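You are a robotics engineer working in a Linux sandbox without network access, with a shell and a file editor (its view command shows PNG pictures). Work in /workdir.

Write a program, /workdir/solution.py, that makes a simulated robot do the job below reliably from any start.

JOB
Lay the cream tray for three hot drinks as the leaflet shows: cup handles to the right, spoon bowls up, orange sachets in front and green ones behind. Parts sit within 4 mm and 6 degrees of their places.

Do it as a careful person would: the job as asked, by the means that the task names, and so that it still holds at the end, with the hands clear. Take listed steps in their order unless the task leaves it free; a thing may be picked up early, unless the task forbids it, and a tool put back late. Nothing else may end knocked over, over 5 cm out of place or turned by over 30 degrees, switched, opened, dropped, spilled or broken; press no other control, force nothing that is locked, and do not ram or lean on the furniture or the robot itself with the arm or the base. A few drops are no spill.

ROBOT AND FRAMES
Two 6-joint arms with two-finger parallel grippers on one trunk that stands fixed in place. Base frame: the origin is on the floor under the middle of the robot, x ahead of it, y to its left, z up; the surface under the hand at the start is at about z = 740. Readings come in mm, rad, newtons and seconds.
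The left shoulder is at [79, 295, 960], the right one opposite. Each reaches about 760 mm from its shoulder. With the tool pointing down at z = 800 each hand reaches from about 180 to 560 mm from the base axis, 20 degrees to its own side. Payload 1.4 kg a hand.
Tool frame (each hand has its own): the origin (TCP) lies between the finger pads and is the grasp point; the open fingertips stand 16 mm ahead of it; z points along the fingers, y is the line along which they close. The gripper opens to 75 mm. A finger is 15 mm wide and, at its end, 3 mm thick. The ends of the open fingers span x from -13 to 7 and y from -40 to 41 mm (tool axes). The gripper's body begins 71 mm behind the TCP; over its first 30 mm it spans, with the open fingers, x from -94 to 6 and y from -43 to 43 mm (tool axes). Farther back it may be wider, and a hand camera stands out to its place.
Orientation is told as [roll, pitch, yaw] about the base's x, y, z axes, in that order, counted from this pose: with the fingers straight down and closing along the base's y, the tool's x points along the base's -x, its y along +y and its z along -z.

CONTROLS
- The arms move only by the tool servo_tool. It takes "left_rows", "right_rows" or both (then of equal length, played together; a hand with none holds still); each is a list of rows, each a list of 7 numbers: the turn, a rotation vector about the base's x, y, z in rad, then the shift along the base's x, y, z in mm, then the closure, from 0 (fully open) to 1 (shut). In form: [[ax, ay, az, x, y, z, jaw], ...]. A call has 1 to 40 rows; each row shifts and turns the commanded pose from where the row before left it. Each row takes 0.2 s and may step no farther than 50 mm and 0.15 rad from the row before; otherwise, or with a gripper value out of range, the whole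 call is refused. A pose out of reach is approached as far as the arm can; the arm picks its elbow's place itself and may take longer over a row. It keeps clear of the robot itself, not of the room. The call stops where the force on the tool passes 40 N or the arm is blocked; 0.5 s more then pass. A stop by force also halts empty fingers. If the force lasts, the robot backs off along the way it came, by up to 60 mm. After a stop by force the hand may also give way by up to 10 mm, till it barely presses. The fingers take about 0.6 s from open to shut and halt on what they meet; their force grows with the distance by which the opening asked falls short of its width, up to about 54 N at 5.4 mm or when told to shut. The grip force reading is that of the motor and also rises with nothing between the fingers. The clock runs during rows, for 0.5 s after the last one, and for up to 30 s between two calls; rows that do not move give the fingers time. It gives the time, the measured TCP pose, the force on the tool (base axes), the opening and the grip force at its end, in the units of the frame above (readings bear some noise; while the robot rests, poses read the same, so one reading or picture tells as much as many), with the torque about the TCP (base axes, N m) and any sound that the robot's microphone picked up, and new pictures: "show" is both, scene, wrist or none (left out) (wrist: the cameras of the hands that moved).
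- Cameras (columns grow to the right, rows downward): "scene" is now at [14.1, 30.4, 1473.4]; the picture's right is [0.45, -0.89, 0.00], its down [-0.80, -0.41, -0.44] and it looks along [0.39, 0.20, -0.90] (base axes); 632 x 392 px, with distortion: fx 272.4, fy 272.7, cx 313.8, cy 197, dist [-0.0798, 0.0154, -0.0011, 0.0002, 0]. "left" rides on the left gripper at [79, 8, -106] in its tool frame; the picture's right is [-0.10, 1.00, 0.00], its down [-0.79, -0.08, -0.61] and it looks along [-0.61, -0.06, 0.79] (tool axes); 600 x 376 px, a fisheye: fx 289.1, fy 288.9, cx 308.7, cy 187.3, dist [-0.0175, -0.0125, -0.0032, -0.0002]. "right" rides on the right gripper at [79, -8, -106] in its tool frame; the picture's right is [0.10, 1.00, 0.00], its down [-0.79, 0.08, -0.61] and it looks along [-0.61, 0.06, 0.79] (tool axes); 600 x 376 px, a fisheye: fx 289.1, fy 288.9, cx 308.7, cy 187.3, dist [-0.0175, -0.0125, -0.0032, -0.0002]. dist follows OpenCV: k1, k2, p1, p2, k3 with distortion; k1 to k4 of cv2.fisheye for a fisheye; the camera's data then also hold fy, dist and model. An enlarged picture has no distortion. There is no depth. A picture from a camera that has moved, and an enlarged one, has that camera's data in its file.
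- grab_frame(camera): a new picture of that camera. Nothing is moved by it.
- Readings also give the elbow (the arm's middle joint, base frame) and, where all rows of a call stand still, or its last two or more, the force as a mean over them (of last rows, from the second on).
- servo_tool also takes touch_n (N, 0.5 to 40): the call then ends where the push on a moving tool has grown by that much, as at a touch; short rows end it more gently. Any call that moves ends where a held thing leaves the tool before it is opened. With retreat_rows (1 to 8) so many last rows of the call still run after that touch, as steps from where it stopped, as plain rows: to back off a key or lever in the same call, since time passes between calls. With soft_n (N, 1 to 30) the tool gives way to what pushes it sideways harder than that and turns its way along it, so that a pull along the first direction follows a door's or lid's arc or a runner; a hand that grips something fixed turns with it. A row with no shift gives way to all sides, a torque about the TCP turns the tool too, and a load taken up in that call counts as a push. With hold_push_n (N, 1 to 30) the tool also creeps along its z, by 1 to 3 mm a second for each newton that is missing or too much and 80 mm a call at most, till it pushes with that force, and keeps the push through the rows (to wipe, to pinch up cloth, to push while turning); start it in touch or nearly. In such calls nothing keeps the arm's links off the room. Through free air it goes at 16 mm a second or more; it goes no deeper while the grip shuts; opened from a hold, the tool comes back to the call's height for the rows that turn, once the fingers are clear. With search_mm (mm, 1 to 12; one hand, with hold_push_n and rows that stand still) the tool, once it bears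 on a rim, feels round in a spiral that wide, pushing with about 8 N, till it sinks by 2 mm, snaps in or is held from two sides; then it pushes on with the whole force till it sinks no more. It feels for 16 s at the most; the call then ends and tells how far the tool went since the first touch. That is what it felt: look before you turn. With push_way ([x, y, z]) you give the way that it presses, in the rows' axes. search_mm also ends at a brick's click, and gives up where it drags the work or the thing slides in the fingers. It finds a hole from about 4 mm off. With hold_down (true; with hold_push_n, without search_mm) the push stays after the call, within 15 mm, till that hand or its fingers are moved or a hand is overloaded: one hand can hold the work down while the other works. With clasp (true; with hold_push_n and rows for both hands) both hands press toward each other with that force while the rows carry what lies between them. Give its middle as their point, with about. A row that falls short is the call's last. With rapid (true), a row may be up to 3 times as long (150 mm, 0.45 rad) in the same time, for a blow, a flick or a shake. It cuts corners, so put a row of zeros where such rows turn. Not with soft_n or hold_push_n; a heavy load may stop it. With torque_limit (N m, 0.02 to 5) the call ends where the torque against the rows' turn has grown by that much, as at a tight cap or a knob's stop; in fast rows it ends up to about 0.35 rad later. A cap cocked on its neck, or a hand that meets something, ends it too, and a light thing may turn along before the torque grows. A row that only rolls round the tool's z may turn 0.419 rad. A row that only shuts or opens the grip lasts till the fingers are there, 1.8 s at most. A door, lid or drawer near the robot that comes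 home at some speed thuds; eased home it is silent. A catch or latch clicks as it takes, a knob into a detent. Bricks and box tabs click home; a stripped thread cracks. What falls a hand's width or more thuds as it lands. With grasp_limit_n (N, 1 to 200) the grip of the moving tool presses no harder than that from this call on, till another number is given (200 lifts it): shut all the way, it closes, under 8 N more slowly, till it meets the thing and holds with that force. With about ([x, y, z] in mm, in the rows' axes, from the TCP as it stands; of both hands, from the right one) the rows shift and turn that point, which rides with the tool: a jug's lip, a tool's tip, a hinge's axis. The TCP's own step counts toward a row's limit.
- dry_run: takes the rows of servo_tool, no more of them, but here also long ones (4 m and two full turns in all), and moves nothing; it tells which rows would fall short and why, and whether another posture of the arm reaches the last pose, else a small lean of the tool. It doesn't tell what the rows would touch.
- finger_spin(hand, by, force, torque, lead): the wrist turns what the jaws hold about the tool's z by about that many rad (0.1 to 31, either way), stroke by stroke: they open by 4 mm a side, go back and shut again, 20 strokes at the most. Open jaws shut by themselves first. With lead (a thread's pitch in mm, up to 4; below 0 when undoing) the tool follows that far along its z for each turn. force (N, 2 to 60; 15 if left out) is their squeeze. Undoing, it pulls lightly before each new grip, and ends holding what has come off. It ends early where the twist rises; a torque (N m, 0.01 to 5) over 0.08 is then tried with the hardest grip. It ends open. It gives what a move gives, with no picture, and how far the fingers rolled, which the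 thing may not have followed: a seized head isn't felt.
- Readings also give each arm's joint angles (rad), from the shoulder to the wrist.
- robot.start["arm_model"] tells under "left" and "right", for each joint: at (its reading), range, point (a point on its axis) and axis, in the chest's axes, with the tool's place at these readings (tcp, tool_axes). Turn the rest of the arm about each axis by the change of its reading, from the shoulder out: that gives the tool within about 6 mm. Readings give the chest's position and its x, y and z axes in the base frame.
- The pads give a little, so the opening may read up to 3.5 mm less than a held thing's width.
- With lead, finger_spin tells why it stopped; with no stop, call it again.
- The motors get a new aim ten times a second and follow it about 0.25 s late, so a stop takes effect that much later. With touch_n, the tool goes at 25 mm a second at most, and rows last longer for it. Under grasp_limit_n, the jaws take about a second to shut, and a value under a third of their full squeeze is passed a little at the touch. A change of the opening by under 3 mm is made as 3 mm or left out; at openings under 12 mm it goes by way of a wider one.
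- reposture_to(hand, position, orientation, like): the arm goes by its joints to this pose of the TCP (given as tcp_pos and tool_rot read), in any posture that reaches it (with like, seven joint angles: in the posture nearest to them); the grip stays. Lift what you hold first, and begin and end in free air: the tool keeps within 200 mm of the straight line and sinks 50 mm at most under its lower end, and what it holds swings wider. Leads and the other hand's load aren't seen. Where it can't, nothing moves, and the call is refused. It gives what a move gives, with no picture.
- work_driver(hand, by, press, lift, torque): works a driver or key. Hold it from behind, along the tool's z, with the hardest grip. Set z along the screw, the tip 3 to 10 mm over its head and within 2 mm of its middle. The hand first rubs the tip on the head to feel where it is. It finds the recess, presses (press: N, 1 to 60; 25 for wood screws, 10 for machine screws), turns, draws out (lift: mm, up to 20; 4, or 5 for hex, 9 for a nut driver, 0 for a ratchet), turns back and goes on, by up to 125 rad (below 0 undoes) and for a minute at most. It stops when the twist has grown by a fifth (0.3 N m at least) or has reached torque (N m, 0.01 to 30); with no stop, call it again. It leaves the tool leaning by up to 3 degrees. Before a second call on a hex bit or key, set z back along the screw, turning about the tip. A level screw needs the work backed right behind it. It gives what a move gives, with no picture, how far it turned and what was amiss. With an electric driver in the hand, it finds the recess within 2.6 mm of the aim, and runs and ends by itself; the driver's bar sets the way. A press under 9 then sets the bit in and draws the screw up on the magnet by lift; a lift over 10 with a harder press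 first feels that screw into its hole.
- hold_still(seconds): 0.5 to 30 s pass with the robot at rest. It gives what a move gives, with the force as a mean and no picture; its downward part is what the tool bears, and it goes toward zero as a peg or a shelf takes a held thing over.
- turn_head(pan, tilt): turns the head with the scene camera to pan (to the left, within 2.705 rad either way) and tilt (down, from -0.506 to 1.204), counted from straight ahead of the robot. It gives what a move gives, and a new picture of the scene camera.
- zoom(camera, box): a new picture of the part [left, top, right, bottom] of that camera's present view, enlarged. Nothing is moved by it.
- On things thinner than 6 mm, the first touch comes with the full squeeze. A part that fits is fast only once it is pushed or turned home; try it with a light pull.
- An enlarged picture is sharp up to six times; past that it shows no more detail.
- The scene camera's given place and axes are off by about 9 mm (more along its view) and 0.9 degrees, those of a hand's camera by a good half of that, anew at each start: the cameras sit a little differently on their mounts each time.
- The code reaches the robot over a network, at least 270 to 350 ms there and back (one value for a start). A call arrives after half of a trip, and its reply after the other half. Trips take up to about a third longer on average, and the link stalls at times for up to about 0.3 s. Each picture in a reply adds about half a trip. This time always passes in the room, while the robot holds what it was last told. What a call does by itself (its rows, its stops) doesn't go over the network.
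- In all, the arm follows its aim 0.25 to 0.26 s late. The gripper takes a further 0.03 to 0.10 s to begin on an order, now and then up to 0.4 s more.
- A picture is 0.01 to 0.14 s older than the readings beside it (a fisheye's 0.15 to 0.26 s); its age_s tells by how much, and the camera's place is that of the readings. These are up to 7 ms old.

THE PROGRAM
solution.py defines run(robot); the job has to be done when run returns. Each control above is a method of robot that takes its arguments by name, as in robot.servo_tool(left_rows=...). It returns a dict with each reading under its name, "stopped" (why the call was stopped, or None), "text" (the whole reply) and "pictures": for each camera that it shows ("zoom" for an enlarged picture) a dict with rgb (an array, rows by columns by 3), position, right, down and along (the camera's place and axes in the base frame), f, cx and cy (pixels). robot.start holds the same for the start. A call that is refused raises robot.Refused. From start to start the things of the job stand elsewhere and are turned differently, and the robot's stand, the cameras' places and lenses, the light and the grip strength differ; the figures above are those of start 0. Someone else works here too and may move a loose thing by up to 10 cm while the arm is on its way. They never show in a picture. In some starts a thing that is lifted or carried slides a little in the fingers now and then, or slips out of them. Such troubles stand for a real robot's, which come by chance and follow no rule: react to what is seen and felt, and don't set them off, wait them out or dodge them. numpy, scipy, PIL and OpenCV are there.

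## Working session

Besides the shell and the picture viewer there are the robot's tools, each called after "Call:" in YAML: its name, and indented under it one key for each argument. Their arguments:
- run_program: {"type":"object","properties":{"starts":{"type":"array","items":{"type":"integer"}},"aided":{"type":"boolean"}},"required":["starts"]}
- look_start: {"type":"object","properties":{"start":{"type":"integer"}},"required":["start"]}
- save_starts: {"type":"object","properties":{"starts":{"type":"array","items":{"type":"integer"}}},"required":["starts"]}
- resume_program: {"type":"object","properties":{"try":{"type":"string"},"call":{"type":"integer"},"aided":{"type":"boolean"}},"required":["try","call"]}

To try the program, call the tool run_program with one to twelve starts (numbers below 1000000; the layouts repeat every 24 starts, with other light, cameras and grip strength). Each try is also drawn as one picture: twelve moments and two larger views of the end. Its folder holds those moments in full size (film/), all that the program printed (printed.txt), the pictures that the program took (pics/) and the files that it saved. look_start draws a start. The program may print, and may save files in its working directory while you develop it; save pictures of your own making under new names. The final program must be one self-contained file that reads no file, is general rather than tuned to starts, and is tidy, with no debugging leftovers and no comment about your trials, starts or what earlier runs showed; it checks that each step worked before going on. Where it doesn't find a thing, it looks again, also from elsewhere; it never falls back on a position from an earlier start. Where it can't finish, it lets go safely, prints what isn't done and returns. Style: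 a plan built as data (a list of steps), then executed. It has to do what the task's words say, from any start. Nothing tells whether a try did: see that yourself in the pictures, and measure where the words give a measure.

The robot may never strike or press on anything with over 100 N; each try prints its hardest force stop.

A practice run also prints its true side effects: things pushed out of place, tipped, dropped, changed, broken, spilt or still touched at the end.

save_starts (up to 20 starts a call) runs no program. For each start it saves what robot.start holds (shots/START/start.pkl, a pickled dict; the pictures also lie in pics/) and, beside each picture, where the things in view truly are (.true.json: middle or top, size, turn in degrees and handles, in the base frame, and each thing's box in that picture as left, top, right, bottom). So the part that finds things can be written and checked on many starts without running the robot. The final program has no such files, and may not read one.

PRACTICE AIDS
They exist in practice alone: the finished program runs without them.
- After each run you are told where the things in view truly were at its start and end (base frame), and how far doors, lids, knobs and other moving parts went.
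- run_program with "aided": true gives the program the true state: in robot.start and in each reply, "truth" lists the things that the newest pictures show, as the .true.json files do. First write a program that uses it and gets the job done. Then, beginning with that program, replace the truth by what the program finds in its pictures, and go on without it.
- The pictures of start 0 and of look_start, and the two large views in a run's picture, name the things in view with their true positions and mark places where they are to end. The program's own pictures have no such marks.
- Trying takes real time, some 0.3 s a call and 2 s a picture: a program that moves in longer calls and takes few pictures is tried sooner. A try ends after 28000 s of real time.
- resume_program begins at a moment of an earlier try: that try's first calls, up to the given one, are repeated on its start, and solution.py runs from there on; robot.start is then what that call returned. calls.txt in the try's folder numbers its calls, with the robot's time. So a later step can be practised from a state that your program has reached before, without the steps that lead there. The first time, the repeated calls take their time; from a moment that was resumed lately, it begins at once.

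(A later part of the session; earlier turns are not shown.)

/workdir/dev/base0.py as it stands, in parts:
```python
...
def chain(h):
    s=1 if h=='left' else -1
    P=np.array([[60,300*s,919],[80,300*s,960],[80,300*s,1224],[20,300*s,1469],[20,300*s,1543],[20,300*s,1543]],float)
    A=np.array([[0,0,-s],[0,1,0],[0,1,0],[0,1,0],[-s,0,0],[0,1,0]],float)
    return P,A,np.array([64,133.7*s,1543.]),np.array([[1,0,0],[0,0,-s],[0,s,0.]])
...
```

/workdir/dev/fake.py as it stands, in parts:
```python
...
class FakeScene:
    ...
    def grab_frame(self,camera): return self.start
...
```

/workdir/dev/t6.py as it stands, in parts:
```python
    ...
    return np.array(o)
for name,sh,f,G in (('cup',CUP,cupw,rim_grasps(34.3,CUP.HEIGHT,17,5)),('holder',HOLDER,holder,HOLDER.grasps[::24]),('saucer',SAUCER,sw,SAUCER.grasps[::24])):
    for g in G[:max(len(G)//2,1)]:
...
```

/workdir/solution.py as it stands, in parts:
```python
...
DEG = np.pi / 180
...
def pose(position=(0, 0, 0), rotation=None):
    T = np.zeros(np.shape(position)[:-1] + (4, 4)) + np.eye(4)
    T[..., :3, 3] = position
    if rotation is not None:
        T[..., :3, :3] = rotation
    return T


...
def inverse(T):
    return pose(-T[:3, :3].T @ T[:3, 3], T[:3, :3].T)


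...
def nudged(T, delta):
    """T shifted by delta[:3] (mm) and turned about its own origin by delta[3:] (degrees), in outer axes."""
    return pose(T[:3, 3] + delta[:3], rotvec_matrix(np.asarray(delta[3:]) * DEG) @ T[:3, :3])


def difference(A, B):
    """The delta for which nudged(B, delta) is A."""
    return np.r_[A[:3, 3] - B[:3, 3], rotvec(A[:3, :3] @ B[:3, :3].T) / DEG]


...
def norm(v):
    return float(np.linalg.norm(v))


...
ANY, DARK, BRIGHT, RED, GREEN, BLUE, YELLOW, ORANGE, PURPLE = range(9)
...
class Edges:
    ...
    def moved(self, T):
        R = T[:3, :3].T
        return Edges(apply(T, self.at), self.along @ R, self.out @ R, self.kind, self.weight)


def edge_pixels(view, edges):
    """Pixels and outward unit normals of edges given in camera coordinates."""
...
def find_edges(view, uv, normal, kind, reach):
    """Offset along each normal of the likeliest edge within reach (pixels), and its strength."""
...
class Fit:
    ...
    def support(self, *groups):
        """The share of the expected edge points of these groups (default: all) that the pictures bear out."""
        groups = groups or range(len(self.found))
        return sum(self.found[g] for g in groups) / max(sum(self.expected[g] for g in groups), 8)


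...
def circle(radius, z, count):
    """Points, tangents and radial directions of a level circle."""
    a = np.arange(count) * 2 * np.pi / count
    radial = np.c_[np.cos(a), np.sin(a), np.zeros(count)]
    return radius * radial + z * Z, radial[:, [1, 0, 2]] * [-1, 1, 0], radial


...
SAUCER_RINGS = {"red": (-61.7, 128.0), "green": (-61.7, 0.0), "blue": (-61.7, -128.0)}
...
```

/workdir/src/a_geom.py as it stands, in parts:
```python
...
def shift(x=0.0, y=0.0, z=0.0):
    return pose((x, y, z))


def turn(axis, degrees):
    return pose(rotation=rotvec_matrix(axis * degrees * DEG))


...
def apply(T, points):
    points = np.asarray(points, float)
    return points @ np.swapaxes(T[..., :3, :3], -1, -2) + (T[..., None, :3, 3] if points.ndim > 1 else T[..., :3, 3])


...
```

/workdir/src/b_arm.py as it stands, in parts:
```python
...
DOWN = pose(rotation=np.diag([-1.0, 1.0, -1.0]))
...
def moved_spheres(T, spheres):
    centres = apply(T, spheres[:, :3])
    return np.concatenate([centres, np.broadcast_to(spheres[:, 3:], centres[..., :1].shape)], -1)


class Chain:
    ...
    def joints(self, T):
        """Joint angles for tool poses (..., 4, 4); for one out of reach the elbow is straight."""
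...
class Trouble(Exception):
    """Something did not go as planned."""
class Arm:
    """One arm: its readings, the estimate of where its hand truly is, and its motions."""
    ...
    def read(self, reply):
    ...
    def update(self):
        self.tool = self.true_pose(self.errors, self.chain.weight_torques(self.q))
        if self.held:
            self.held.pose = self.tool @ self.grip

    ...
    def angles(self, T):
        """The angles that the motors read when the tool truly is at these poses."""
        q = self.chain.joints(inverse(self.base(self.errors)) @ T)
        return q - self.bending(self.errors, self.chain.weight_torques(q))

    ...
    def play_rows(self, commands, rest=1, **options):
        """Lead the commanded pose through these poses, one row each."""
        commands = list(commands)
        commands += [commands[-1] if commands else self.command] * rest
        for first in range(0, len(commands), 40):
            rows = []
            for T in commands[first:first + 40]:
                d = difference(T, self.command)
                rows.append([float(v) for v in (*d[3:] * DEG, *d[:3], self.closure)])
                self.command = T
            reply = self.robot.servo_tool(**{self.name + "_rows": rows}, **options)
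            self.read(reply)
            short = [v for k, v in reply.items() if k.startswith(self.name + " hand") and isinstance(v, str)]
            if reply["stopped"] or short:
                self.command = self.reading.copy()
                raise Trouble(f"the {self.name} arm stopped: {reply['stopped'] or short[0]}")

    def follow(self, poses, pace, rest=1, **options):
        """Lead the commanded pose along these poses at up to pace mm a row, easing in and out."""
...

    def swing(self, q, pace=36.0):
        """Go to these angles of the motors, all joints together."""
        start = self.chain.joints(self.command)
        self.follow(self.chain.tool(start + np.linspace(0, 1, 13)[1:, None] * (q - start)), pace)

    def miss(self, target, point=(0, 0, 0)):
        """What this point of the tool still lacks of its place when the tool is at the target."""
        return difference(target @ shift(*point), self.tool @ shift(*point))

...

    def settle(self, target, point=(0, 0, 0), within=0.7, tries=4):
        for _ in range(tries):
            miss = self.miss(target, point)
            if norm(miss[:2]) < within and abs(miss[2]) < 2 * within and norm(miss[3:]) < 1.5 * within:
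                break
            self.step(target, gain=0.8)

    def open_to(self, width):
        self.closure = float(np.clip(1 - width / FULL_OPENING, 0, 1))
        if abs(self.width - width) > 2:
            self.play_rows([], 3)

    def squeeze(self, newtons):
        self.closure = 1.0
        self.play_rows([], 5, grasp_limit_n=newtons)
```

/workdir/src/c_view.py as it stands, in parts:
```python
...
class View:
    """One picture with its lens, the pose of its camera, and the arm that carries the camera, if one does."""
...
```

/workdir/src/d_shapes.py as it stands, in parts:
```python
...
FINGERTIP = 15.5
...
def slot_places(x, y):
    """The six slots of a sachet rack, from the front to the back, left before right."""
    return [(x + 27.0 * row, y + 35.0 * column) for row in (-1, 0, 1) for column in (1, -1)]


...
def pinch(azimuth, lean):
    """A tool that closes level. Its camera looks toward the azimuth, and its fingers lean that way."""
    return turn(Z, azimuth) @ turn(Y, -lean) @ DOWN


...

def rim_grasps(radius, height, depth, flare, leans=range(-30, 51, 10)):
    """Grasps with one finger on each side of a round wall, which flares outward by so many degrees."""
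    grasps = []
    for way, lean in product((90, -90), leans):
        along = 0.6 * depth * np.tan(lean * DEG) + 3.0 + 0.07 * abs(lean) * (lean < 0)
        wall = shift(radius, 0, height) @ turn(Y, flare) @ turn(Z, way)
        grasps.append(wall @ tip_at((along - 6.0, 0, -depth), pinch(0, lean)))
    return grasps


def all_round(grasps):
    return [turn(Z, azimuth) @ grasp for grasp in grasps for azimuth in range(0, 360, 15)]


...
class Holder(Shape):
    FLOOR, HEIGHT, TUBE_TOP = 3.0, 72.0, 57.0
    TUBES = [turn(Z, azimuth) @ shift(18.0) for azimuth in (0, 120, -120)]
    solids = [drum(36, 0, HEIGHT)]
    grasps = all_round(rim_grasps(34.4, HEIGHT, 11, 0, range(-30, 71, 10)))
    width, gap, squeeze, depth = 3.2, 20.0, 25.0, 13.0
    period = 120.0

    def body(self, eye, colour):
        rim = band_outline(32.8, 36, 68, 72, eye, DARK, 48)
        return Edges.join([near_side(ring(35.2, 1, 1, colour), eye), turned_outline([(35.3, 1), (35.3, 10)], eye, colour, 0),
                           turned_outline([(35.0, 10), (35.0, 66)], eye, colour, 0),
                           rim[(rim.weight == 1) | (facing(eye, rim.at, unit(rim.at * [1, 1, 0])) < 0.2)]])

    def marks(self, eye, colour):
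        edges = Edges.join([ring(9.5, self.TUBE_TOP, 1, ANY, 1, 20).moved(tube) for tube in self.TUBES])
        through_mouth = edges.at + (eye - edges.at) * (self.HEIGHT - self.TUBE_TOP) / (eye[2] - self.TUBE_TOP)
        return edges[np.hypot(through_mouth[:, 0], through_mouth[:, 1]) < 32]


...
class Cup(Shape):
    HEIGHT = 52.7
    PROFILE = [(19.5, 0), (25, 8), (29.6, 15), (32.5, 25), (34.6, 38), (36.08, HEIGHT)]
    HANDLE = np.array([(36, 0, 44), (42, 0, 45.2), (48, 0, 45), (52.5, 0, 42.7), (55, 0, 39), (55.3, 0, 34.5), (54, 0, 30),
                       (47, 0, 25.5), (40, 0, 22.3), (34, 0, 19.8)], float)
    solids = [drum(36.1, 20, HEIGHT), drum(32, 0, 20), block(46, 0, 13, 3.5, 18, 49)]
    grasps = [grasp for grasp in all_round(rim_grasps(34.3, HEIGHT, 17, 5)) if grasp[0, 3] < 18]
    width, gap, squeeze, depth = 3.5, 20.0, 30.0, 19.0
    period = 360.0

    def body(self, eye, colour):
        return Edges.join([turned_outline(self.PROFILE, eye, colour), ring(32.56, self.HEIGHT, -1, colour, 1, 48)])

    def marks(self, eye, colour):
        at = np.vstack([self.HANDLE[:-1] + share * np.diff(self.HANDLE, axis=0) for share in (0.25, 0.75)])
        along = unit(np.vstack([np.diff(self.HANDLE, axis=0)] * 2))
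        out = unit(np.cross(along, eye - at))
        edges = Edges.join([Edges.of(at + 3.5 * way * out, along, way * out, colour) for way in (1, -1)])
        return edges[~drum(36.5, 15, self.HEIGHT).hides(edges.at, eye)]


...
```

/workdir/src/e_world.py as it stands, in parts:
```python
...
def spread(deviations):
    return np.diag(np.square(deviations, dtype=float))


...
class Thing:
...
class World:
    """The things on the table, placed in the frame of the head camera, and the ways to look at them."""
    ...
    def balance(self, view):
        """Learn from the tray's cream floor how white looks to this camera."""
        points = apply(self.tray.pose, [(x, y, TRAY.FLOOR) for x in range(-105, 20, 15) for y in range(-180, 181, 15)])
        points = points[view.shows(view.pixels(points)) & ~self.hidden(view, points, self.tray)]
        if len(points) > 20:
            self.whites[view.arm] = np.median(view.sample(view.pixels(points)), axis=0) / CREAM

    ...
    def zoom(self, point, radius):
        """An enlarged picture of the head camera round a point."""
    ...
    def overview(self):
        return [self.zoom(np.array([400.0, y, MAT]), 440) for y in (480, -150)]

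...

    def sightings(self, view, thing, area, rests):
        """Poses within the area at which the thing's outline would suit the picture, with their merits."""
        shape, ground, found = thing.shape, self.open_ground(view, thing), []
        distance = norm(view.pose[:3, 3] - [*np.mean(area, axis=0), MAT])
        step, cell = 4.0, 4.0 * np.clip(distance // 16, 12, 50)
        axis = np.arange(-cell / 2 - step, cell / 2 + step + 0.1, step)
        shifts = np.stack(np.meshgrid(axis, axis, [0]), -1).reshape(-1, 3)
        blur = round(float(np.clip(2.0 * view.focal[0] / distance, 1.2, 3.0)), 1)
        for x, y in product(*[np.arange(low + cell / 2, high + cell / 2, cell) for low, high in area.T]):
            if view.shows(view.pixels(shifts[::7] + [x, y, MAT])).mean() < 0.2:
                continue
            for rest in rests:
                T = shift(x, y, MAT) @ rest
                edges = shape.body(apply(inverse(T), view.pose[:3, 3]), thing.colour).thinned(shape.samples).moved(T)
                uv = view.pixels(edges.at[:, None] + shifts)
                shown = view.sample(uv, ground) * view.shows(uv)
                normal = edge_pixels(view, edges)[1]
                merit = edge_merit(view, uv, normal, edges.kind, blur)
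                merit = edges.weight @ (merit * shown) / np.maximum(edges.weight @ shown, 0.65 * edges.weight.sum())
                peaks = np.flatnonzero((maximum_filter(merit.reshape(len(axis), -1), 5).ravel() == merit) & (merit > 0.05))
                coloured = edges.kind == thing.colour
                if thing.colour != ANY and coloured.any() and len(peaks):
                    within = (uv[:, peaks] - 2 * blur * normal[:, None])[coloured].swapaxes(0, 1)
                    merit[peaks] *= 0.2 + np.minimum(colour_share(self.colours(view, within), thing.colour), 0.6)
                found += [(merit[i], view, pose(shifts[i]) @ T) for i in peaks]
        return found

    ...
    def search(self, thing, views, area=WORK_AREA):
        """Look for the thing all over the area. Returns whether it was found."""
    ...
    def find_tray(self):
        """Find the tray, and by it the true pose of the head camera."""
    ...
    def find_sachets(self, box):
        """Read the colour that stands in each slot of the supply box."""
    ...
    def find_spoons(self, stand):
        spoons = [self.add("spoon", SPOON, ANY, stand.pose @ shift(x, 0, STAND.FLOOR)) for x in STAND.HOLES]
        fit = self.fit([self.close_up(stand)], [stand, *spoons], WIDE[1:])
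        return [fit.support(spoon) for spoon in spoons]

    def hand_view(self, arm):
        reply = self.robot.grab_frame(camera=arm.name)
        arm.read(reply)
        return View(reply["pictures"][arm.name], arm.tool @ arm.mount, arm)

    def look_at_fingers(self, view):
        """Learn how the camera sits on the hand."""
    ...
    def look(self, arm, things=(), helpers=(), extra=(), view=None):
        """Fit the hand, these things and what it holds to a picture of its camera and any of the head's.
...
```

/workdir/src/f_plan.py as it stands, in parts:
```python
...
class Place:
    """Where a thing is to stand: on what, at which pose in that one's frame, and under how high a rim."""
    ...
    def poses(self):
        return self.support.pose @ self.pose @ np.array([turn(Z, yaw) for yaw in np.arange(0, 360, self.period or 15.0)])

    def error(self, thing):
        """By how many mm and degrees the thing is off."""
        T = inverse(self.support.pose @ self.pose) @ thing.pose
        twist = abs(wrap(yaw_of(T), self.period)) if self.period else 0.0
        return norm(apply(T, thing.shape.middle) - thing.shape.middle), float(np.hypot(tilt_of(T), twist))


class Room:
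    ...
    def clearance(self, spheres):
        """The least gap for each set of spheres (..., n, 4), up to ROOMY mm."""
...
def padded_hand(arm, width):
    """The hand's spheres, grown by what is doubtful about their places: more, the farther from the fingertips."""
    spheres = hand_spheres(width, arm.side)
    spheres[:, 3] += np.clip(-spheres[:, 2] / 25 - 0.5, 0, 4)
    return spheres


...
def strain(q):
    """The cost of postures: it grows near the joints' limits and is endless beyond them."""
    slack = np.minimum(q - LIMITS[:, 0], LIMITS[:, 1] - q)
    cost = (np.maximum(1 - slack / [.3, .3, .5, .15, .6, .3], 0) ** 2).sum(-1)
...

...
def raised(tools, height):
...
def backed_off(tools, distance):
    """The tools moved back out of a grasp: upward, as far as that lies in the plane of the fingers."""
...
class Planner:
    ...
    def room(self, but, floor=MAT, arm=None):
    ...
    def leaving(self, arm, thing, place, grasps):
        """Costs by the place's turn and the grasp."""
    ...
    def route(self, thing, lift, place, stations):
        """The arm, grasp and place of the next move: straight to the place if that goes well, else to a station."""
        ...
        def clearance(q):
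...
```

```bash
cd /workdir; sed -n 1,60p dev/x_geo.py; cat dev/x_sur.py; cat runs/009*/calls.txt | head -12
```

```text
import pickle
np.set_printoptions(precision=2,suppress=True,linewidth=170)
def tool(head,lean=0,roll=0): return turn(Z,head)@turn(Y,-lean)@turn(Z,roll)@DOWN
GP=np.array([[x,y,z] for x,yy,z in [(6,41,16),(-6,41,16),(-92,62,-53),(6,62,-53),(-95,42,-89),(83,25,-135),(98,25,-119),(83,25,-103),(-75,30,-145),(-15,30,-145),(-44,50,-166),(-110,20,-166),(10,20,-166)] for y in (-yy,yy)],float)
def okk(a,T):
    q,s=a.chain.joints(a.as_read(T));return s>4 and (q>LIMITS[:,0]+.05).all() and (q<LIMITS[:,1]-.05).all()
def jpath(a,T):
    q0=a.chain.joints(a.tool)[0];q1=a.chain.joints(T)[0]
    return [a.chain.tool(q0+(q1-q0)*t) for t in np.linspace(0,1,10)[1:]]
def hmask(v,a):
    for s in (1,-1):
        P=np.array([[x,s*(a.width/2+y),z] for x,ys,z in ((7,(-.5,4),17),(-7,(-.5,4),17),(7,(0,25),-51),(-47,(0,15),-30),(7,(-40,25),-68),(-92,(-40,25),-55)) for y in ys])
        for Q in (P[:8],P[4:]):cv2.fillConvexPoly(v.usable,cv2.convexHull(v.project(apply(inverse(a.mount),Q)).astype(np.int32)),0)
def rackvis(eye,E):
    d=eye-E.at+1e-9;lo=np.array([RACK[0]-RACK_HALF[0],RACK[1]-RACK_HALF[1],0])+.5;hi=np.array([RACK[0]+RACK_HALF[0],RACK[1]+RACK_HALF[1],38])-.5
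    t0=(lo-E.at)/d;t1=(hi-E.at)/d;tn=np.minimum(t0,t1).max(1);tf=np.maximum(t0,t1).min(1);E.weight=E.weight*~((tf>tn)&(tf>0));return E
def look(robot,a,TT,fingers=False):
    pic=robot.grab_frame(camera=a.name)['pictures'][a.name];v=View(pic)
    if fingers:
        E=finger_edges(a.width);M=a.mount;x0=np.zeros(6)
        if a.covariance[12,12]>4:
            sh,_=best_shift(v,E.moved(inverse(M)),30);x0[:3]=M[:3,:3]@np.r_[-sh*.42,0]
        f=fit_edges(lambda x:[(v,E.moved(inverse(nudged(M,x))))],a.covariance[MOUNT,MOUNT],start=x0)
        a.learn(np.eye(36)[MOUNT],f.x,f.covariance);print('fingers',f.x,f.support())
    hmask(v,a);C,J=a.camera_belief();S=J@a.covariance@J.T;sd=np.sqrt(np.diag(S))
    eye=apply(inverse(TT),C[:3,3]);E=rackvis(eye,tray_edges(eye)).moved(TT);x0=np.zeros(6);reaches=(8,5,3,2,1.5)
    if sd[3:].max()>.6:
        Ec=E.moved(inverse(C));sh,m=best_shift(v,Ec,40);uv=v.project(Ec.at);c=uv[v.shows(uv)].mean(0)
        p,q=v.rays([c+sh,c]);x0[3:]=C[:3,:3]@np.cross(p,q)/DEG;reaches=(12,12,8)+reaches
    f=fit_edges(lambda x:[(v,E.moved(inverse(nudged(C,x))))],S,reaches,x0)
    print(a.name,'look',f.x,'prior',sd,round(f.support(),2),f.expected)
    if f.support()>.5 and f.expected[0]>60:a.learn(J,f.x,f.covariance)
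    return v,pic
def zoomat(robot,name,v,C,P,radius):
    Pc=apply(inverse(C),P);u=v.project(Pc);r=radius/norm(Pc)*v.focal[0]
    b=[max(0,u[0]-r),max(0,u[1]-r),min(v.width,u[0]+r),min(v.height,u[1]+r)]
    return robot.zoom(camera=name,box=[float(x) for x in b])['pictures']['zoom']
def run(robot):
    L,R=Arm(robot,'left'),Arm(robot,'right');rng=np.random.default_rng(1);LOG=[]
    tx,ty=466,186;TT=upright(tx,ty,749)
    park={'left':shift(200,600,1000)@tool(65),'right':shift(200,-600,1000)@tool(-65)}
    def go(a,T): 
        r=a.follow(jpath(a,T),rest=2)
        if r:print('STOP',r)
    def aim(a,Rm,P,dist,up=15):
        C=Rm@a.mount;return shift(*(np.array(P,float)-C[:3,:3]@[0,-np.sin(up*DEG),np.cos(up*DEG)]*dist-C[:3,3]))@Rm
    targets={'left':[('holder',[703,494,790],60,815),('gsaucer',[531,476,760],70,785),('bsaucer',[277,480,760],70,785),('wpot',[290,620,770],50,805),('lid',[289,100,762],70,790)],
             'right':[('box',[544,-126,800],90,845),('spoon',[532,-246,815],80,880),('gcup',[313,-202,780],65,810),('ypot',[517,-375,765],50,805)]}
    go(R,park['right'])
    for a in (L,R):
        go(a,shift(350,300*a.side,980)@tool(0,10))
        for k,(P,hd,ln,rl) in enumerate([((0,0),0,0,0),((0,0),0,10,-60),((0,-40),0,0,60),((0,60),-20,25,30),((20,-60),0,25,-20)] if a is L else [((0,-80),50,0,0),((0,-80),40,10,50),((0,-100),40,0,-50),((0,-100),50,30,0),((0,-80),40,30,60)]):
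            T=aim(a,tool(hd,ln,rl),[tx+P[0],ty+P[1],755],290)
            if not okk(a,T) or apply(T,GP)[:,2].min()<840:print('skip');continue
            go(a,T);look(robot,a,TT,True)
            if k in(1,2,3):
                for i in range(5):print('   settle',a.settle(T,tries=1,within=0))
        for name,P,rad,top in targets[a.name]:
            dirs=[]
            for trial in range(3000):

import pickle
def run(robot):
    for n,q in (('left',[-1.7,.25,1.55,1.34,1.57,0]),('right',[-1.2,.25,1.55,1.34,1.57,0])):
        a=Arm(robot,n);a.errors*=0;q0=a.q
        r=a.follow([a.chain.tool(q0+(np.array(q)-q0)*t) for t in np.linspace(0,1,10)[1:]],pace=40)
        if r:print(r)
    r=robot.turn_head(pan=.3,tilt=1.0);L=dict(scene=r['pictures']['scene'],truth=r.get('truth'),reply={k:v for k,v in r.items() if k!='pictures'},tiles=[])
    for j in range(4):
        for i in range(5):
            x,y=20+i*118,10+j*80
            L['tiles'].append(robot.zoom(camera='scene',box=[x,y,x+140,y+140*392/632])['pictures']['zoom'])
    pickle.dump(L,open('log.pkl','wb'))
1 3.3 s servo_tool
2 4.4 s servo_tool
3 5.4 s servo_tool
4 6.5 s servo_tool
5 7.7 s servo_tool
6 8.8 s servo_tool
7 11.6 s servo_tool
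8 13.0 s servo_tool
9 14.3 s servo_tool
10 15.6 s servo_tool
11 16.9 s servo_tool
12 18.1 s servo_tool
```

```bash
cd /workdir; python3 - <<'EOF'
import re
p='src/d_shapes.py';s=open(p).read()
a=s.index('def rim_grasps');b=s.index('def all_round')
s=s[:a]+'''def rim_grasps(inner, outer, height, depth, flare, leans):
    """Grasps with one finger on each side of a round wall, which flares outward by so many degrees."""
    corners = np.array([(-46, 0, -31), (-15, 0, 3), (-5.5, 0, FINGERTIP), (6.5, 0, FINGERTIP), (6.5, 0, -31)])
    finger, grasps = np.vstack([np.linspace(a, b, 50) for a, b in zip(corners, corners[1:])]), []
    for way, lean in product((90, -90), leans):
        outline = apply(pinch(0, lean), finger)
        lowest = outline[:, 2].min()
        deep = next(d for d in np.arange(depth, 0, -0.5) if np.ptp(outline[outline[:, 2] < lowest + d, 0]) < 28)
        chord = outline[outline[:, 2] < lowest + deep, 0]
        radius = (outer + np.sqrt(inner ** 2 - np.ptp(chord) ** 2 / 4)) / 2
        wall = shift(radius, 0, height) @ turn(Y, flare) @ turn(Z, way)
        grasps.append(wall @ shift(-(chord.min() + chord.max()) / 2, 0, -deep - lowest) @ pinch(0, lean))
    return grasps


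'''+s[b:]
s=s.replace("rim_grasps(34.4, HEIGHT, 11, 0, range(-30, 71, 10))","rim_grasps(32.8, 36, HEIGHT, 12, 0, range(-20, 71, 10))")
s=s.replace("rim_grasps(34.3, HEIGHT, 17, 5))","rim_grasps(32.6, 36.1, HEIGHT, 17, 5, range(-10, 51, 10)))")
s=s.replace("width, gap, squeeze, depth = 3.2, 20.0, 25.0, 13.0","width, gap, squeeze, depth = 5.5, 18.0, 25.0, 13.0")
s=s.replace("width, gap, squeeze, depth = 3.5, 20.0, 30.0, 19.0","width, gap, squeeze, depth = 5.5, 20.0, 30.0, 18.0")
open(p,'w').write(s)
EOF
sed -i 's/rim_grasps(34.3,CUP.HEIGHT,17,5)/rim_grasps(32.6,36.1,CUP.HEIGHT,17,5,range(-10,51,10))/' dev/t6.py; python3 dev/t6.py
```

```text
cup lean 11 cam up [-0.71  0.19  1.08  1.97  3.06  5.54] [32.9 -4.8 54.4] low 37.1
cup lean 5 cam up [-0.68  0.23  1.13  2.03  3.15  5.78] [32.9 -6.1 51.2] low 34.6
cup lean 11 cam dn [-0.08  0.91  1.91  2.91  4.16  6.9 ] [33.3 -4.6 52.1] low 34.6
cup lean 21 cam dn [0.02 1.02 2.02 3.02 4.27 7.07] [33.4 -3.7 52.5] low 34.6
cup lean 30 cam dn [0.04 1.04 2.04 3.04 4.21 6.97] [33.4 -3.3 52.4] low 34.6
cup lean 40 cam dn [-0.26  0.67  1.59  2.51  3.64  6.33] [33.2 -2.6 51.8] low 34.6
cup lean 50 cam dn [-0.62  0.28  1.17  2.06  3.17  5.67] [32.7 -1.7 50.7] low 34.6
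holder lean 20 cam up [-0.4   0.6   1.49  2.23  2.36  4.  ] [32.9 -2.5 77.9] low 61.4
holder lean 10 cam up [-0.06  0.93  1.83  2.73  2.94  2.94] [33.2 -3.3 76.2] low 59.9
holder lean 0 cam dn [0.26 1.21 2.15 3.   3.   3.  ] [33.5 -4.1 75.5] low 60.0
holder lean 10 cam dn [0.47 1.45 2.4  3.   3.   3.  ] [33.7 -3.7 76.4] low 60.0
holder lean 20 cam dn [0.53 1.53 2.53 3.   3.   3.  ] [33.8 -3.9 76.8] low 60.0
holder lean 30 cam dn [0.54 1.52 2.47 3.   3.   3.  ] [33.8 -4.4 76.7] low 60.0
holder lean 40 cam dn [0.46 1.38 2.31 3.   3.   3.  ] [33.7 -4.7 76.1] low 60.0
holder lean 50 cam dn [0.26 1.22 2.12 3.   3.   3.  ] [33.5 -4.6 74.9] low 60.0
holder lean 60 cam dn [-0.27  0.63  1.53  2.42  2.65  3.  ] [33.  -2.9 73.4] low 60.0
holder lean 70 cam dn [-0.31  0.68  1.37  1.85  1.98  3.19] [32.9 -1.9 74.4] low 63.0
saucer lean 55 cam up [-1.2  -0.6   0.38  1.37  0.63  3.6 ] [55.8 -2.5 20.3] low 3.5
```

```bash
cd /workdir; python3 - <<'EOF'
p='src/b_arm.py';s=open(p).read()
a=s.index('    def swing(');b=s.index('    def miss(')
s=s[:a]+'''    def swing(self, postures, pace=36.0):
        """Go through these angles of the motors, all joints together."""
        postures = [self.chain.joints(self.command), *postures]
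        self.follow(self.chain.tool(np.vstack([np.linspace(a, b, 13)[1:] for a, b in zip(postures, postures[1:])])), pace)

'''+s[b:]
open(p,'w').write(s)
EOF
cat > src/g_skills.py <<'EOF'


# ------------------------------------------------------------------ taking and leaving things

VIEWPOINTS = (((0, 0), 0, 0), ((0, 0), 10, -60), ((0, -40), 0, 60), ((0, 60), 25, 30), ((20, -60), 25, -20), ((0, 0), 35, 60))


class Hands:
    """The skills. Each checks its own outcome and raises Trouble if that is not as planned."""

    def __init__(self, world):
        self.world, self.planner = world, Planner(world)

    def travel(self, arm, q, margin=ROOMY):
        arm.swing(self.planner.way(arm, q, margin))

    def park(self, arm):
        if norm(arm.q - PARKED[arm.name]) > 0.2:
            self.travel(arm, PARKED[arm.name])

    def calibrate(self, arm):
        """Look at the tray from several postures, to learn where the hand truly is."""
        looks = 0
        for (x, y), lean, roll in VIEWPOINTS:
            point = apply(self.world.tray.pose, (x, y + 45 * (arm.side - 1), 0))
            heading = np.arctan2(point[1] - 300 * arm.side, point[0] - 60) / DEG
            tool = turn(Z, heading) @ turn(Y, -lean) @ turn(Z, roll) @ DOWN
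            camera = tool @ arm.mount
            sight = camera[:3, :3] @ [0, -np.sin(15 * DEG), np.cos(15 * DEG)]
            tools = np.array([pose(point - distance * sight - camera[:3, 3] + up * Z) @ tool
                              for distance in (300, 340, 380) for up in (0, 40)])
            clear = self.planner.room([]).clearance(moved_spheres(tools, padded_hand(arm, arm.width) + [0, 0, 0, 25]))
            tools = tools[np.isfinite(strain(arm.angles(tools))) & (clear >= ROOMY)]
            if len(tools):
                self.travel(arm, arm.angles(tools[0]), ROOMY + 25 * (looks < 2))
                view = self.world.hand_view(arm)
                self.world.look_at_fingers(view)
                if not self.world.look(arm, view=view):
                    self.world.balance(view)
                    looks += 1
        self.park(arm)
        if looks < 2:
            raise Trouble(f"the {arm.name} hand does not see the tray")

    def watch(self, arm, things=(), near=None, both=False):
        """Look with the hand's camera, or with the head's too; what stands near a point helps to place the hand."""
        world = self.world
        near = things[0].middle if near is None else near
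        others = [t for t in world.things if t not in (*things, arm.held, world.tray) and t.shape is not LEAFLET]
        helpers = sorted((t for t in others if norm(t.middle - near) < 170), key=lambda t: norm(t.middle - near))[:5]
        missed = world.look(arm, things, helpers, [world.zoom(near, 130)] if both else [])
        if missed:
            raise Trouble(f"the {missed[0].name} is not where it should be")

    def approach(self, arm, thing, grasp):
        """Bring the open fingers round the thing, looking on the way."""
        shape = thing.shape

        def target(distance):
            return backed_off(thing.pose @ grasp, distance)
        arm.open_to(shape.gap)
        self.travel(arm, arm.angles(target(shape.depth + HOVER)))
        for distance in (shape.depth + 14, shape.depth + 5):
            self.watch(arm, [thing])
            arm.step(target(distance))
            note("  approach", distance, arm.miss(target(distance)))
        self.watch(arm, [thing])
        arm.creep(target, shape.depth + 5, 0, stride=7)
        self.watch(arm, [thing])
        arm.settle(target(0), within=1.0)
        note("  at", arm.miss(target(0)), arm.force)

    def take(self, arm, thing, grasp):
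        """Shut the fingers; they turn and centre the thing between them."""
        arm.squeeze(thing.shape.squeeze)
        note("  width", arm.width)
        if not max(thing.shape.width - 4.5, 0.4) < arm.width < thing.shape.width + 4:
            raise Trouble(f"the {arm.name} hand did not get the {thing.name}")
        slip = difference(inverse(arm.tool) @ thing.pose @ grasp, np.eye(4)) * [1, 0, 1, 0, 1, 0]
        arm.held, arm.grip = thing, nudged(np.eye(4), slip) @ inverse(grasp)
        arm.update()

    def pick(self, arm, thing, grasp, lift):
        self.approach(arm, thing, grasp)
        self.take(arm, thing, grasp)
        start = arm.tool
        arm.creep(lambda height: raised(start, height), 0, 12, stride=6)
        arm.creep(lambda height: raised(start, height), 12, lift, stride=25)
        self.watch(arm, near=thing.middle)

    def put(self, arm, place):
        thing, both = arm.held, arm.held.shape in (SACHET, SPOON)
        costs = self.planner.leaving(arm, thing, place, inverse(arm.grip)[None])[:, 0]
        note("  put cost", costs.min())
        if not np.isfinite(costs.min()):
            raise Trouble(f"the {thing.name} cannot be put down with this grip")
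        foot = arm.grip[:3, 3]

        def target(height):
            return raised(place.poses()[costs.argmin()], height) @ inverse(arm.grip)

        def watch(height):
            self.watch(arm, [place.support] * (place.support is not self.world.tray), thing.middle, both)
            miss = arm.miss(target(height), arm.grip[:3, 3])
            note("  lower", height, miss, arm.force)
            return miss
        height = place.lift
        self.travel(arm, arm.angles(target(height)))
        watch(height)
        for _ in range(3):
            for lower in (place.rim + 14, place.rim + 7, place.rim + 3):
                arm.creep(target, height, lower, stride=15)
                height = lower
                miss = watch(height)
            if norm(miss[:2]) > 1.2:
                arm.settle(target(height), foot, 0.6)
            arm.creep(target, height, 0, stride=4)
            arm.step(target(-2.0), pace=4)
            if watch(0)[2] > -1.8:
                break
            height = place.rim + 18
            arm.step(target(height))
        else:
            raise Trouble(f"the {thing.name} does not go down into its place")
        self.release(arm)
        self.watch(arm, [thing])
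        note("  placed", place.error(thing))

    def release(self, arm):
        thing, start = arm.held, arm.tool
        arm.open_to(thing.shape.gap)
        arm.held = None
        thing.covariance = spread((1.5, 1.5, 1.5, 2, 2, 2))
        arm.creep(lambda distance: backed_off(start, distance), 0, thing.shape.depth + HOVER, stride=9)
EOF
python3 - <<'EOF'
p='/workdir/src/b_arm.py';s=open(p).read()
s=s.replace('''    def settle(self''','''    def creep(self, target, start, end, stride):
        """Follow target(s) from start to end in short steps, each of which makes up for the last one's miss."""
        for s in np.linspace(start, end, int(np.ceil(abs(end - start) / stride)) + 1)[1:]:
            self.step(target(s), pace=max(6.0, stride))

    def settle(self''')
open(p,'w').write(s)
EOF
cat > src/h_run.py <<'EOF'


# ------------------------------------------------------------------ the job

@dataclass(eq=False)
class Step:
    """Bring a thing of this name to a pose in the frame of its support."""
    name: str
    support: str
    pose: np.ndarray
    rim: float
    lift: float = 35.0
    period: float = 0.0


def make_plan():
    def on_tray(xy):
        return shift(*xy, TRAY.FLOOR)
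    slots, drinks = slot_places(*TRAY.RACK), ("blue", "green", "red")
    rows = ("orange", "orange", "purple", "purple", "green", "green")
    return [*(Step(rows[i] + " sachet", "tray", on_tray(slots[i]), 33.4, 92, 360) for i in (4, 2, 0, 5, 3, 1)),
            Step("holder", "tray", on_tray(TRAY.HOLDER_RING), 6.2, period=120),
            *(Step("spoon", "holder", tube @ shift(z=HOLDER.FLOOR), 54, 82, 180) for tube in HOLDER.TUBES),
            *(Step(colour + " jar", "tray", on_tray(ring), 6.1) for colour, ring in TRAY.JAR_RINGS.items()),
            *(Step(colour + " lid", colour + " jar", shift(z=JAR.HEIGHT - LID.SEAT), LID.SEAT) for colour in TRAY.JAR_RINGS),
            *(Step(colour + " saucer", "tray", on_tray(TRAY.SAUCER_RINGS[colour]), 2.1) for colour in drinks),
            *(Step(colour + " cup", "tray", on_tray(TRAY.SAUCER_RINGS[colour]) @ shift(z=SAUCER.WELL) @ turn(Z, -90), 2.7, 40, 360)
              for colour in drinks[::-1])]


INVENTORY = [("box", FULL_BOX, WHITE), ("stand", STAND, ANY),
             *((f"{colour} {kind}", shape, COLOURS[colour]) for kind, shape in (("cup", CUP), ("saucer", SAUCER))
               for colour in ("red", "green", "blue")),
             ("holder", HOLDER, BLACK),
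             *((f"{colour} {kind}", shape, COLOURS[colour]) for kind, shape in (("jar", JAR), ("lid", LID))
               for colour in ("yellow", "white"))]


class Job:
    def __init__(self, robot):
        self.arms = [Arm(robot, "left"), Arm(robot, "right")]
        self.world = World(robot, self.arms)
        self.hands, self.done = Hands(self.world), {}

    def named(self, name):
        return [thing for thing in self.world.things if thing.name == name]

    def survey(self):
        world = self.world
        for arm in self.arms:
            arm.swing([PARKED[arm.name]])
        world.find_tray()
        views = world.overview()
        for name, shape, colour in INVENTORY:
            thing = Thing(name, shape, colour)
            if not world.search(thing, views):
                raise Trouble(f"the {name} is not in view")
            if shape is FULL_BOX:
                world.find_sachets(thing)
            if shape is STAND:
                world.find_spoons(thing)
        behind = world.tray.pose[:2, 3] + [[120, -100], [300, 100]]
        world.search(Thing("leaflet", LEAFLET), [world.zoom(apply(world.tray.pose, [250, 0, 110]), 400)], behind)
        for arm in self.arms:
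            self.hands.calibrate(arm)

    def place(self, step):
        return Place(self.named(step.support)[0], step.pose, step.rim, step.lift, step.period)

    def stations(self, thing):
        """Free places at which a thing can be put down on its way, to be taken anew."""
        world, tray = self.world, self.world.tray
        if thing.shape is SACHET:
            places = [Place(support, shift(x, y, floor), 33.6, 92, 360) for support, centre, floor in
                      ((tray, TRAY.RACK, TRAY.FLOOR), (self.named("box")[0], (0, 0), BOX.FLOOR)) for x, y in slot_places(*centre)]
        elif thing.shape is CUP:
            places = [Place(saucer, shift(z=SAUCER.WELL), 2.7, 35, 45) for saucer in world.things if saucer.shape is SAUCER]
        else:
            places = [Place(tray, shift(*ring, TRAY.FLOOR), 2.1) for ring in TRAY.SAUCER_RINGS.values()]
        return [place for place in places if all(norm(other.pose[:3, 3] - place.poses()[0][:3, 3]) > 15
                                                 for other in world.things if other.shape.tips and other is not place.support)]

    def carry_out(self, step):
        hands, place = self.hands, self.place(step)
        things = [thing for thing in self.named(step.name) if thing not in self.done.values()]
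        thing = min(things, key=lambda t: place.error(t)[0])
        for attempt in range(4):
            lift = {SACHET: 92, SPOON: 57}.get(thing.shape, 35)
            cost, arm, grasp, goal = hands.planner.route(thing, lift, place, self.stations(thing))
            if not np.isfinite(cost):
                raise Trouble(f"there is no way to bring the {thing.name} to its place")
            hands.pick(arm, thing, grasp, lift)
            hands.put(arm, goal)
            hands.park(arm)
            if goal is place:
                self.done[step] = thing
                return
EOF
cat > dev/tail.py <<'EOF'


import pickle, time, traceback
np.set_printoptions(precision=1, suppress=True, linewidth=200, floatmode="fixed")
REC = []
def note(*words):
    if words[0] not in ("sighting", "purple", "green", "orange"):
        print(*[round(w, 2) if isinstance(w, float) else w for w in words])
def record(world, view, extra, loose, poses):
    old = [t.pose for t in loose]
    for t, T in zip(loose, poses): t.pose = T
    ims = []
    for v in [view, *extra]:
        im = np.ascontiguousarray((255 * (v.rgb[..., ::-1] / 255) ** .75).astype(np.uint8))
        im = cv2.resize(im, None, fx=1.5, fy=1.5, interpolation=cv2.INTER_CUBIC)
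        for t in [*loose, world.tray]:
            e = world.outline(v, t)
            if len(e) == 0: continue
            uv, n = edge_pixels(v, e.moved(t.pose)); gap, st = find_edges(v, uv, n, e.kind, 1.5)
            for u, g, k in zip(uv, gap, st):
                cv2.circle(im, tuple(np.round(((u + .5) * 1.5 - .5) * 16).astype(int)), 16, (255, 0, 255) if abs(g) < 1 and k > .02 else (0, 255, 255), -1, cv2.LINE_AA, 4)
        ims.append(im)
    for t, T in zip(loose, old): t.pose = T
    REC.append(0)
    for k, im in enumerate(ims): cv2.imwrite(f"look{len(REC):03d}{'abcd'[k]}.jpg", im, [cv2.IMWRITE_JPEG_QUALITY, 88])
    print(f"      [look{len(REC):03d}]")
def dump(job, name):
    W = job.world
    pickle.dump(dict(things=[(t.name, type(t.shape).__name__, t.colour, t.pose, t.covariance) for t in W.things], scene=W.scene.pose, whites={(k.name if k else None): v for k, v in W.whites.items()},
                     arms=[(a.errors, a.covariance, a.q) for a in W.arms]), open(name + ".pkl", "wb"))
EOF
cat > dev/r_a.py <<'EOF'

def run(robot):
    job = Job(robot); job.survey(); dump(job, "survey")
    for a in job.arms: print(a.name, a.errors[:18], np.sqrt(np.diag(a.covariance))[:18])
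    for step in make_plan():
        if not any(w in step.name for w in ONLY): continue
        print("=====", step.name, round(time.process_time()))
        try:
            job.carry_out(step)
        except Exception:
            traceback.print_exc(file=__import__("sys").stdout); break
    dump(job, "end")
EOF
cat > dev/build.sh <<'EOF'
#!/bin/bash
# build.sh runfile 'python prelude'
cd /workdir; (cat src/*.py dev/tail.py; echo "$2"; cat dev/$1) > solution.py; python3 -m py_compile solution.py && python3 -m pyflakes solution.py 2>/dev/null | grep -v redefinition | head
EOF
chmod +x dev/build.sh; dev/build.sh r_a.py 'ONLY=("jar","lid")'
```

```text
(no output)
```

Call:
run_program:
  starts: [0]

```text
start 0: the program crashed; ended at 49 s after 27 calls; force stops 0; side effects: none; picture: runs/013_start0/film.png
truly, at the start (base frame, mm): cream guest tray middle [420.0, 270.0, 768.0], turned -90.0 degrees; red saucer middle [387.0, 739.0, 757.0], turned -95.0 degrees; red cup middle [366.0, 5.0, 775.0], turned 60.0 degrees; green saucer middle [498.0, 553.0, 759.0], turned 105.0 degrees; green cup middle [266.0, -118.0, 775.0], turned -15.0 degrees; blue saucer middle [265.0, 555.0, 759.0], turned -90.0 degrees; blue cup middle [267.0, 0.0, 775.0], turned 10.0 degrees; small mesh holder middle [594.0, 785.0, 776.0], turned 174.0 degrees; little spoon middle [443.0, -162.0, 814.0], turned -90.0 degrees; little spoon middle [485.0, -162.0, 814.0], turned -90.0 degrees; little spoon middle [527.0, -162.0, 814.0], turned -90.0 degrees; green sachet middle [498.0, -77.0, 794.0], turned -90.0 degrees; green sachet middle [471.0, -7.0, 794.0], turned -90.0 degrees; purple sachet middle [525.0, -7.0, 794.0], turned -90.0 degrees; purple sachet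 middle [471.0, -77.0, 794.0], turned -90.0 degrees; orange sachet middle [525.0, -77.0, 794.0], turned -90.0 degrees
truly, at the end (base frame, mm): cream guest tray middle [420.0, 270.0, 768.0], turned -90.0 degrees; red saucer middle [387.0, 739.0, 757.0], turned -95.0 degrees; red cup middle [366.0, 5.0, 775.0], turned 60.0 degrees; green saucer middle [498.0, 553.0, 759.0], turned 105.0 degrees; green cup middle [266.0, -118.0, 775.0], turned -15.0 degrees; blue saucer middle [265.0, 555.0, 759.0], turned -90.0 degrees; blue cup middle [267.0, 0.0, 775.0], turned 10.0 degrees; small mesh holder middle [594.0, 785.0, 776.0], turned 174.0 degrees; little spoon middle [443.0, -162.0, 814.0], turned -90.0 degrees; little spoon middle [485.0, -162.0, 814.0], turned -90.0 degrees; little spoon middle [527.0, -162.0, 814.0], turned -90.0 degrees; green sachet middle [498.0, -77.0, 794.0], turned -90.0 degrees; green sachet middle [471.0, -7.0, 794.0], turned -90.0 degrees; purple sachet middle [525.0, -7.0, 794.0], turned -90.0 degrees; purple sachet middle [471.0, -77.0, 794.0], turned -90.0 degrees; orange sachet middle [525.0, -77.0, 794.0], turned -90.0 degrees
Traceback (most recent call last):
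  File "solution.py", line 1913, in run
    job = Job(robot); job.survey(); dump(job, "survey")
                      ~~~~~~~~~~^^
  File "solution.py", line 1847, in survey
    self.hands.calibrate(arm)
    ~~~~~~~~~~~~~~~~~~~~^^^^^
  File "solution.py", line 1684, in calibrate
    view = self.world.hand_view(arm)
  File "solution.py", line 1326, in hand_view
    arm.read(reply)
    ~~~~~~~~^^^^^^^
  File "solution.py", line 222, in read
    rotation = Rotation.from_euler("xyz", reply[name + "_tool_rot"]).as_matrix()
                                          ~~~~~^^^^^^^^^^^^^^^^^^^^
KeyError: 'left_tool_rot'
```

```bash
cd /workdir; python3 - <<'EOF'
p='src/e_world.py';s=open(p).read()
s=s.replace('''        reply = self.robot.grab_frame(camera=arm.name)
        arm.read(reply)
        return View(reply["pictures"][arm.name], arm.tool @ arm.mount, arm)''','''        picture = arm.play_rows([], show="wrist")["pictures"][arm.name]
        return View(picture, arm.tool @ arm.mount, arm)''')
open(p,'w').write(s)
p='src/b_arm.py';s=open(p).read()
s=s.replace('''{reply['stopped'] or short[0]}")
''','''{reply['stopped'] or short[0]}")
        return reply
''')
open(p,'w').write(s)
EOF
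dev/build.sh r_a.py 'ONLY=("jar","lid")'
```

```text
(no output)
```

Call:
run_program:
  starts: [0]

```text
start 0: the program ran to its end; ended at 446 s after 223 calls; force stops 0; side effects: dt honey lid is still touched; picture: runs/014_start0/film.png
truly, at the start (base frame, mm): cream guest tray middle [420.0, 270.0, 768.0], turned -90.0 degrees; red saucer middle [387.0, 739.0, 757.0], turned -95.0 degrees; red cup middle [366.0, 5.0, 775.0], turned 60.0 degrees; green saucer middle [498.0, 553.0, 759.0], turned 105.0 degrees; green cup middle [266.0, -118.0, 775.0], turned -15.0 degrees; blue saucer middle [265.0, 555.0, 759.0], turned -90.0 degrees; blue cup middle [267.0, 0.0, 775.0], turned 10.0 degrees; small mesh holder middle [594.0, 785.0, 776.0], turned 174.0 degrees; little spoon middle [443.0, -162.0, 814.0], turned -90.0 degrees; little spoon middle [485.0, -162.0, 814.0], turned -90.0 degrees; little spoon middle [527.0, -162.0, 814.0], turned -90.0 degrees; green sachet middle [498.0, -77.0, 794.0], turned -90.0 degrees; green sachet middle [471.0, -7.0, 794.0], turned -90.0 degrees; purple sachet middle [525.0, -7.0, 794.0], turned -90.0 degrees; purple sachet middle [471.0, -77.0, 794.0], turned -90.0 degrees; orange sachet middle [525.0, -77.0, 794.0], turned -90.0 degrees
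truly, at the end (base frame, mm): cream guest tray middle [420.0, 270.0, 768.0], turned -90.0 degrees; red saucer middle [387.0, 740.0, 757.0], turned -95.0 degrees; red cup middle [366.0, 5.0, 775.0], turned 60.0 degrees; green saucer middle [498.0, 553.0, 759.0], turned 105.0 degrees; green cup middle [266.0, -118.0, 775.0], turned -15.0 degrees; blue saucer middle [265.0, 555.0, 759.0], turned -90.0 degrees; blue cup middle [267.0, 0.0, 775.0], turned 10.0 degrees; small mesh holder middle [594.0, 785.0, 776.0], turned 174.0 degrees; little spoon middle [444.0, -162.0, 814.0], turned -90.0 degrees; little spoon middle [486.0, -162.0, 814.0], turned -90.0 degrees; little spoon middle [528.0, -162.0, 814.0], turned -90.0 degrees; green sachet middle [498.0, -77.0, 794.0], turned -90.0 degrees; green sachet middle [471.0, -7.0, 794.0], turned -90.0 degrees; purple sachet middle [525.0, -7.0, 794.0], turned -90.0 degrees; purple sachet middle [471.0, -77.0, 794.0], turned -90.0 degrees; orange sachet middle [525.0, -77.0, 794.0], turned -90.0 degrees
lower 0 [ 1.0  3.5 -3.5  1.7 -0.3 -0.1] [-1.5  3.9 15.9]
look left [-0.2  0.2 -0.3 -0.0 -0.0  0.0] [('yellow jar', np.float64(0.74), 35), ('yellow lid', np.float64(0.61), 51), ('white lid', np.float64(0.61), 28), ('white jar', np.float64(0.6), 10), ('orange sachet', np.float64(0.0), 0), ('green sachet', np.float64(0.0), 0), ('purple sachet', np.float64(0.8), 15), ('tray', np.float64(0.96), 294)] [array([-0.0,  0.0,  0.2,  0.1, -0.4, -0.1]), array([ 0.2, -0.0,  0.1, -0.1, -0.2, -0.0])] 2
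      [look057]
  lower 20.7 [ 0.1 -3.8  4.1 -1.6 -0.3  0.0] [-0.1  0.1 -0.7]
look left [-0.2 -0.1 -0.1  0.0  0.0 -0.0] [('yellow jar', np.float64(0.93), 14), ('yellow lid', np.float64(0.94), 51), ('white lid', np.float64(0.74), 19), ('white jar', np.float64(0.8), 10), ('orange sachet', np.float64(1.0), 12), ('green sachet', np.float64(0.0), 0), ('purple sachet', np.float64(0.95), 20), ('tray', np.float64(0.94), 290)] [array([-0.1, -0.2, -0.0,  0.2,  0.0,  0.1]), array([-0.4,  0.1, -0.1,  0.2,  0.4,  0.1])] 1
      [look058]
  lower 13.7 [ 2.5 -0.8  0.2  0.4 -0.5  0.0] [ 1.9 -0.3 -1.1]
look left [ 0.1  0.2 -0.1 -0.0 -0.0  0.0] [('yellow jar', np.float64(0.73), 15), ('yellow lid', np.float64(0.98), 51), ('white lid', np.float64(0.86), 22), ('white jar', np.float64(0.55), 11), ('orange sachet', np.float64(1.0), 12), ('green sachet', np.float64(0.0), 0), ('purple sachet', np.float64(1.0), 17), ('tray', np.float64(0.96), 293)] [array([ 0.1, -0.1,  0.0,  0.2, -0.2, -0.1]), array([-0.0,  0.0, -0.2,  0.1,  0.4,  0.0])] 1
      [look059]
  lower 9.7 [-0.8  0.8 -1.5  1.2  0.0 -0.2] [ 2.7 -0.4  0.1]
look left [-0.0 -0.0  0.4 -0.0  0.0  0.0] [('yellow jar', np.float64(0.3), 3), ('yellow lid', np.float64(0.69), 52), ('white lid', np.float64(0.61), 18), ('white jar', np.float64(0.6), 9), ('orange sachet', np.float64(0.92), 13), ('green sachet', np.float64(0.0), 0), ('purple sachet', np.float64(0.95), 20), ('tray', np.float64(0.93), 289)] [array([ 0.1,  0.2,  0.1,  0.1, -0.0, -0.0]), array([0.8, 0.1, 0.1, 0.0, 0.8, 0.0])] 1
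      [look060]
  lower 0 [ 1.4  4.4 -2.5  1.8 -0.7 -0.1] [-0.8  1.9 14.1]
Traceback (most recent call last):
  File "solution.py", line 1919, in run
    job.carry_out(step)
    ~~~~~~~~~~~~~^^^^^^
  File "solution.py", line 1875, in carry_out
    hands.put(arm, goal)
    ~~~~~~~~~^^^^^^^^^^^
  File "solution.py", line 1772, in put
    raise Trouble(f"the {thing.name} does not go down into its place")
<run_path>.Trouble: the yellow lid does not go down into its place
```

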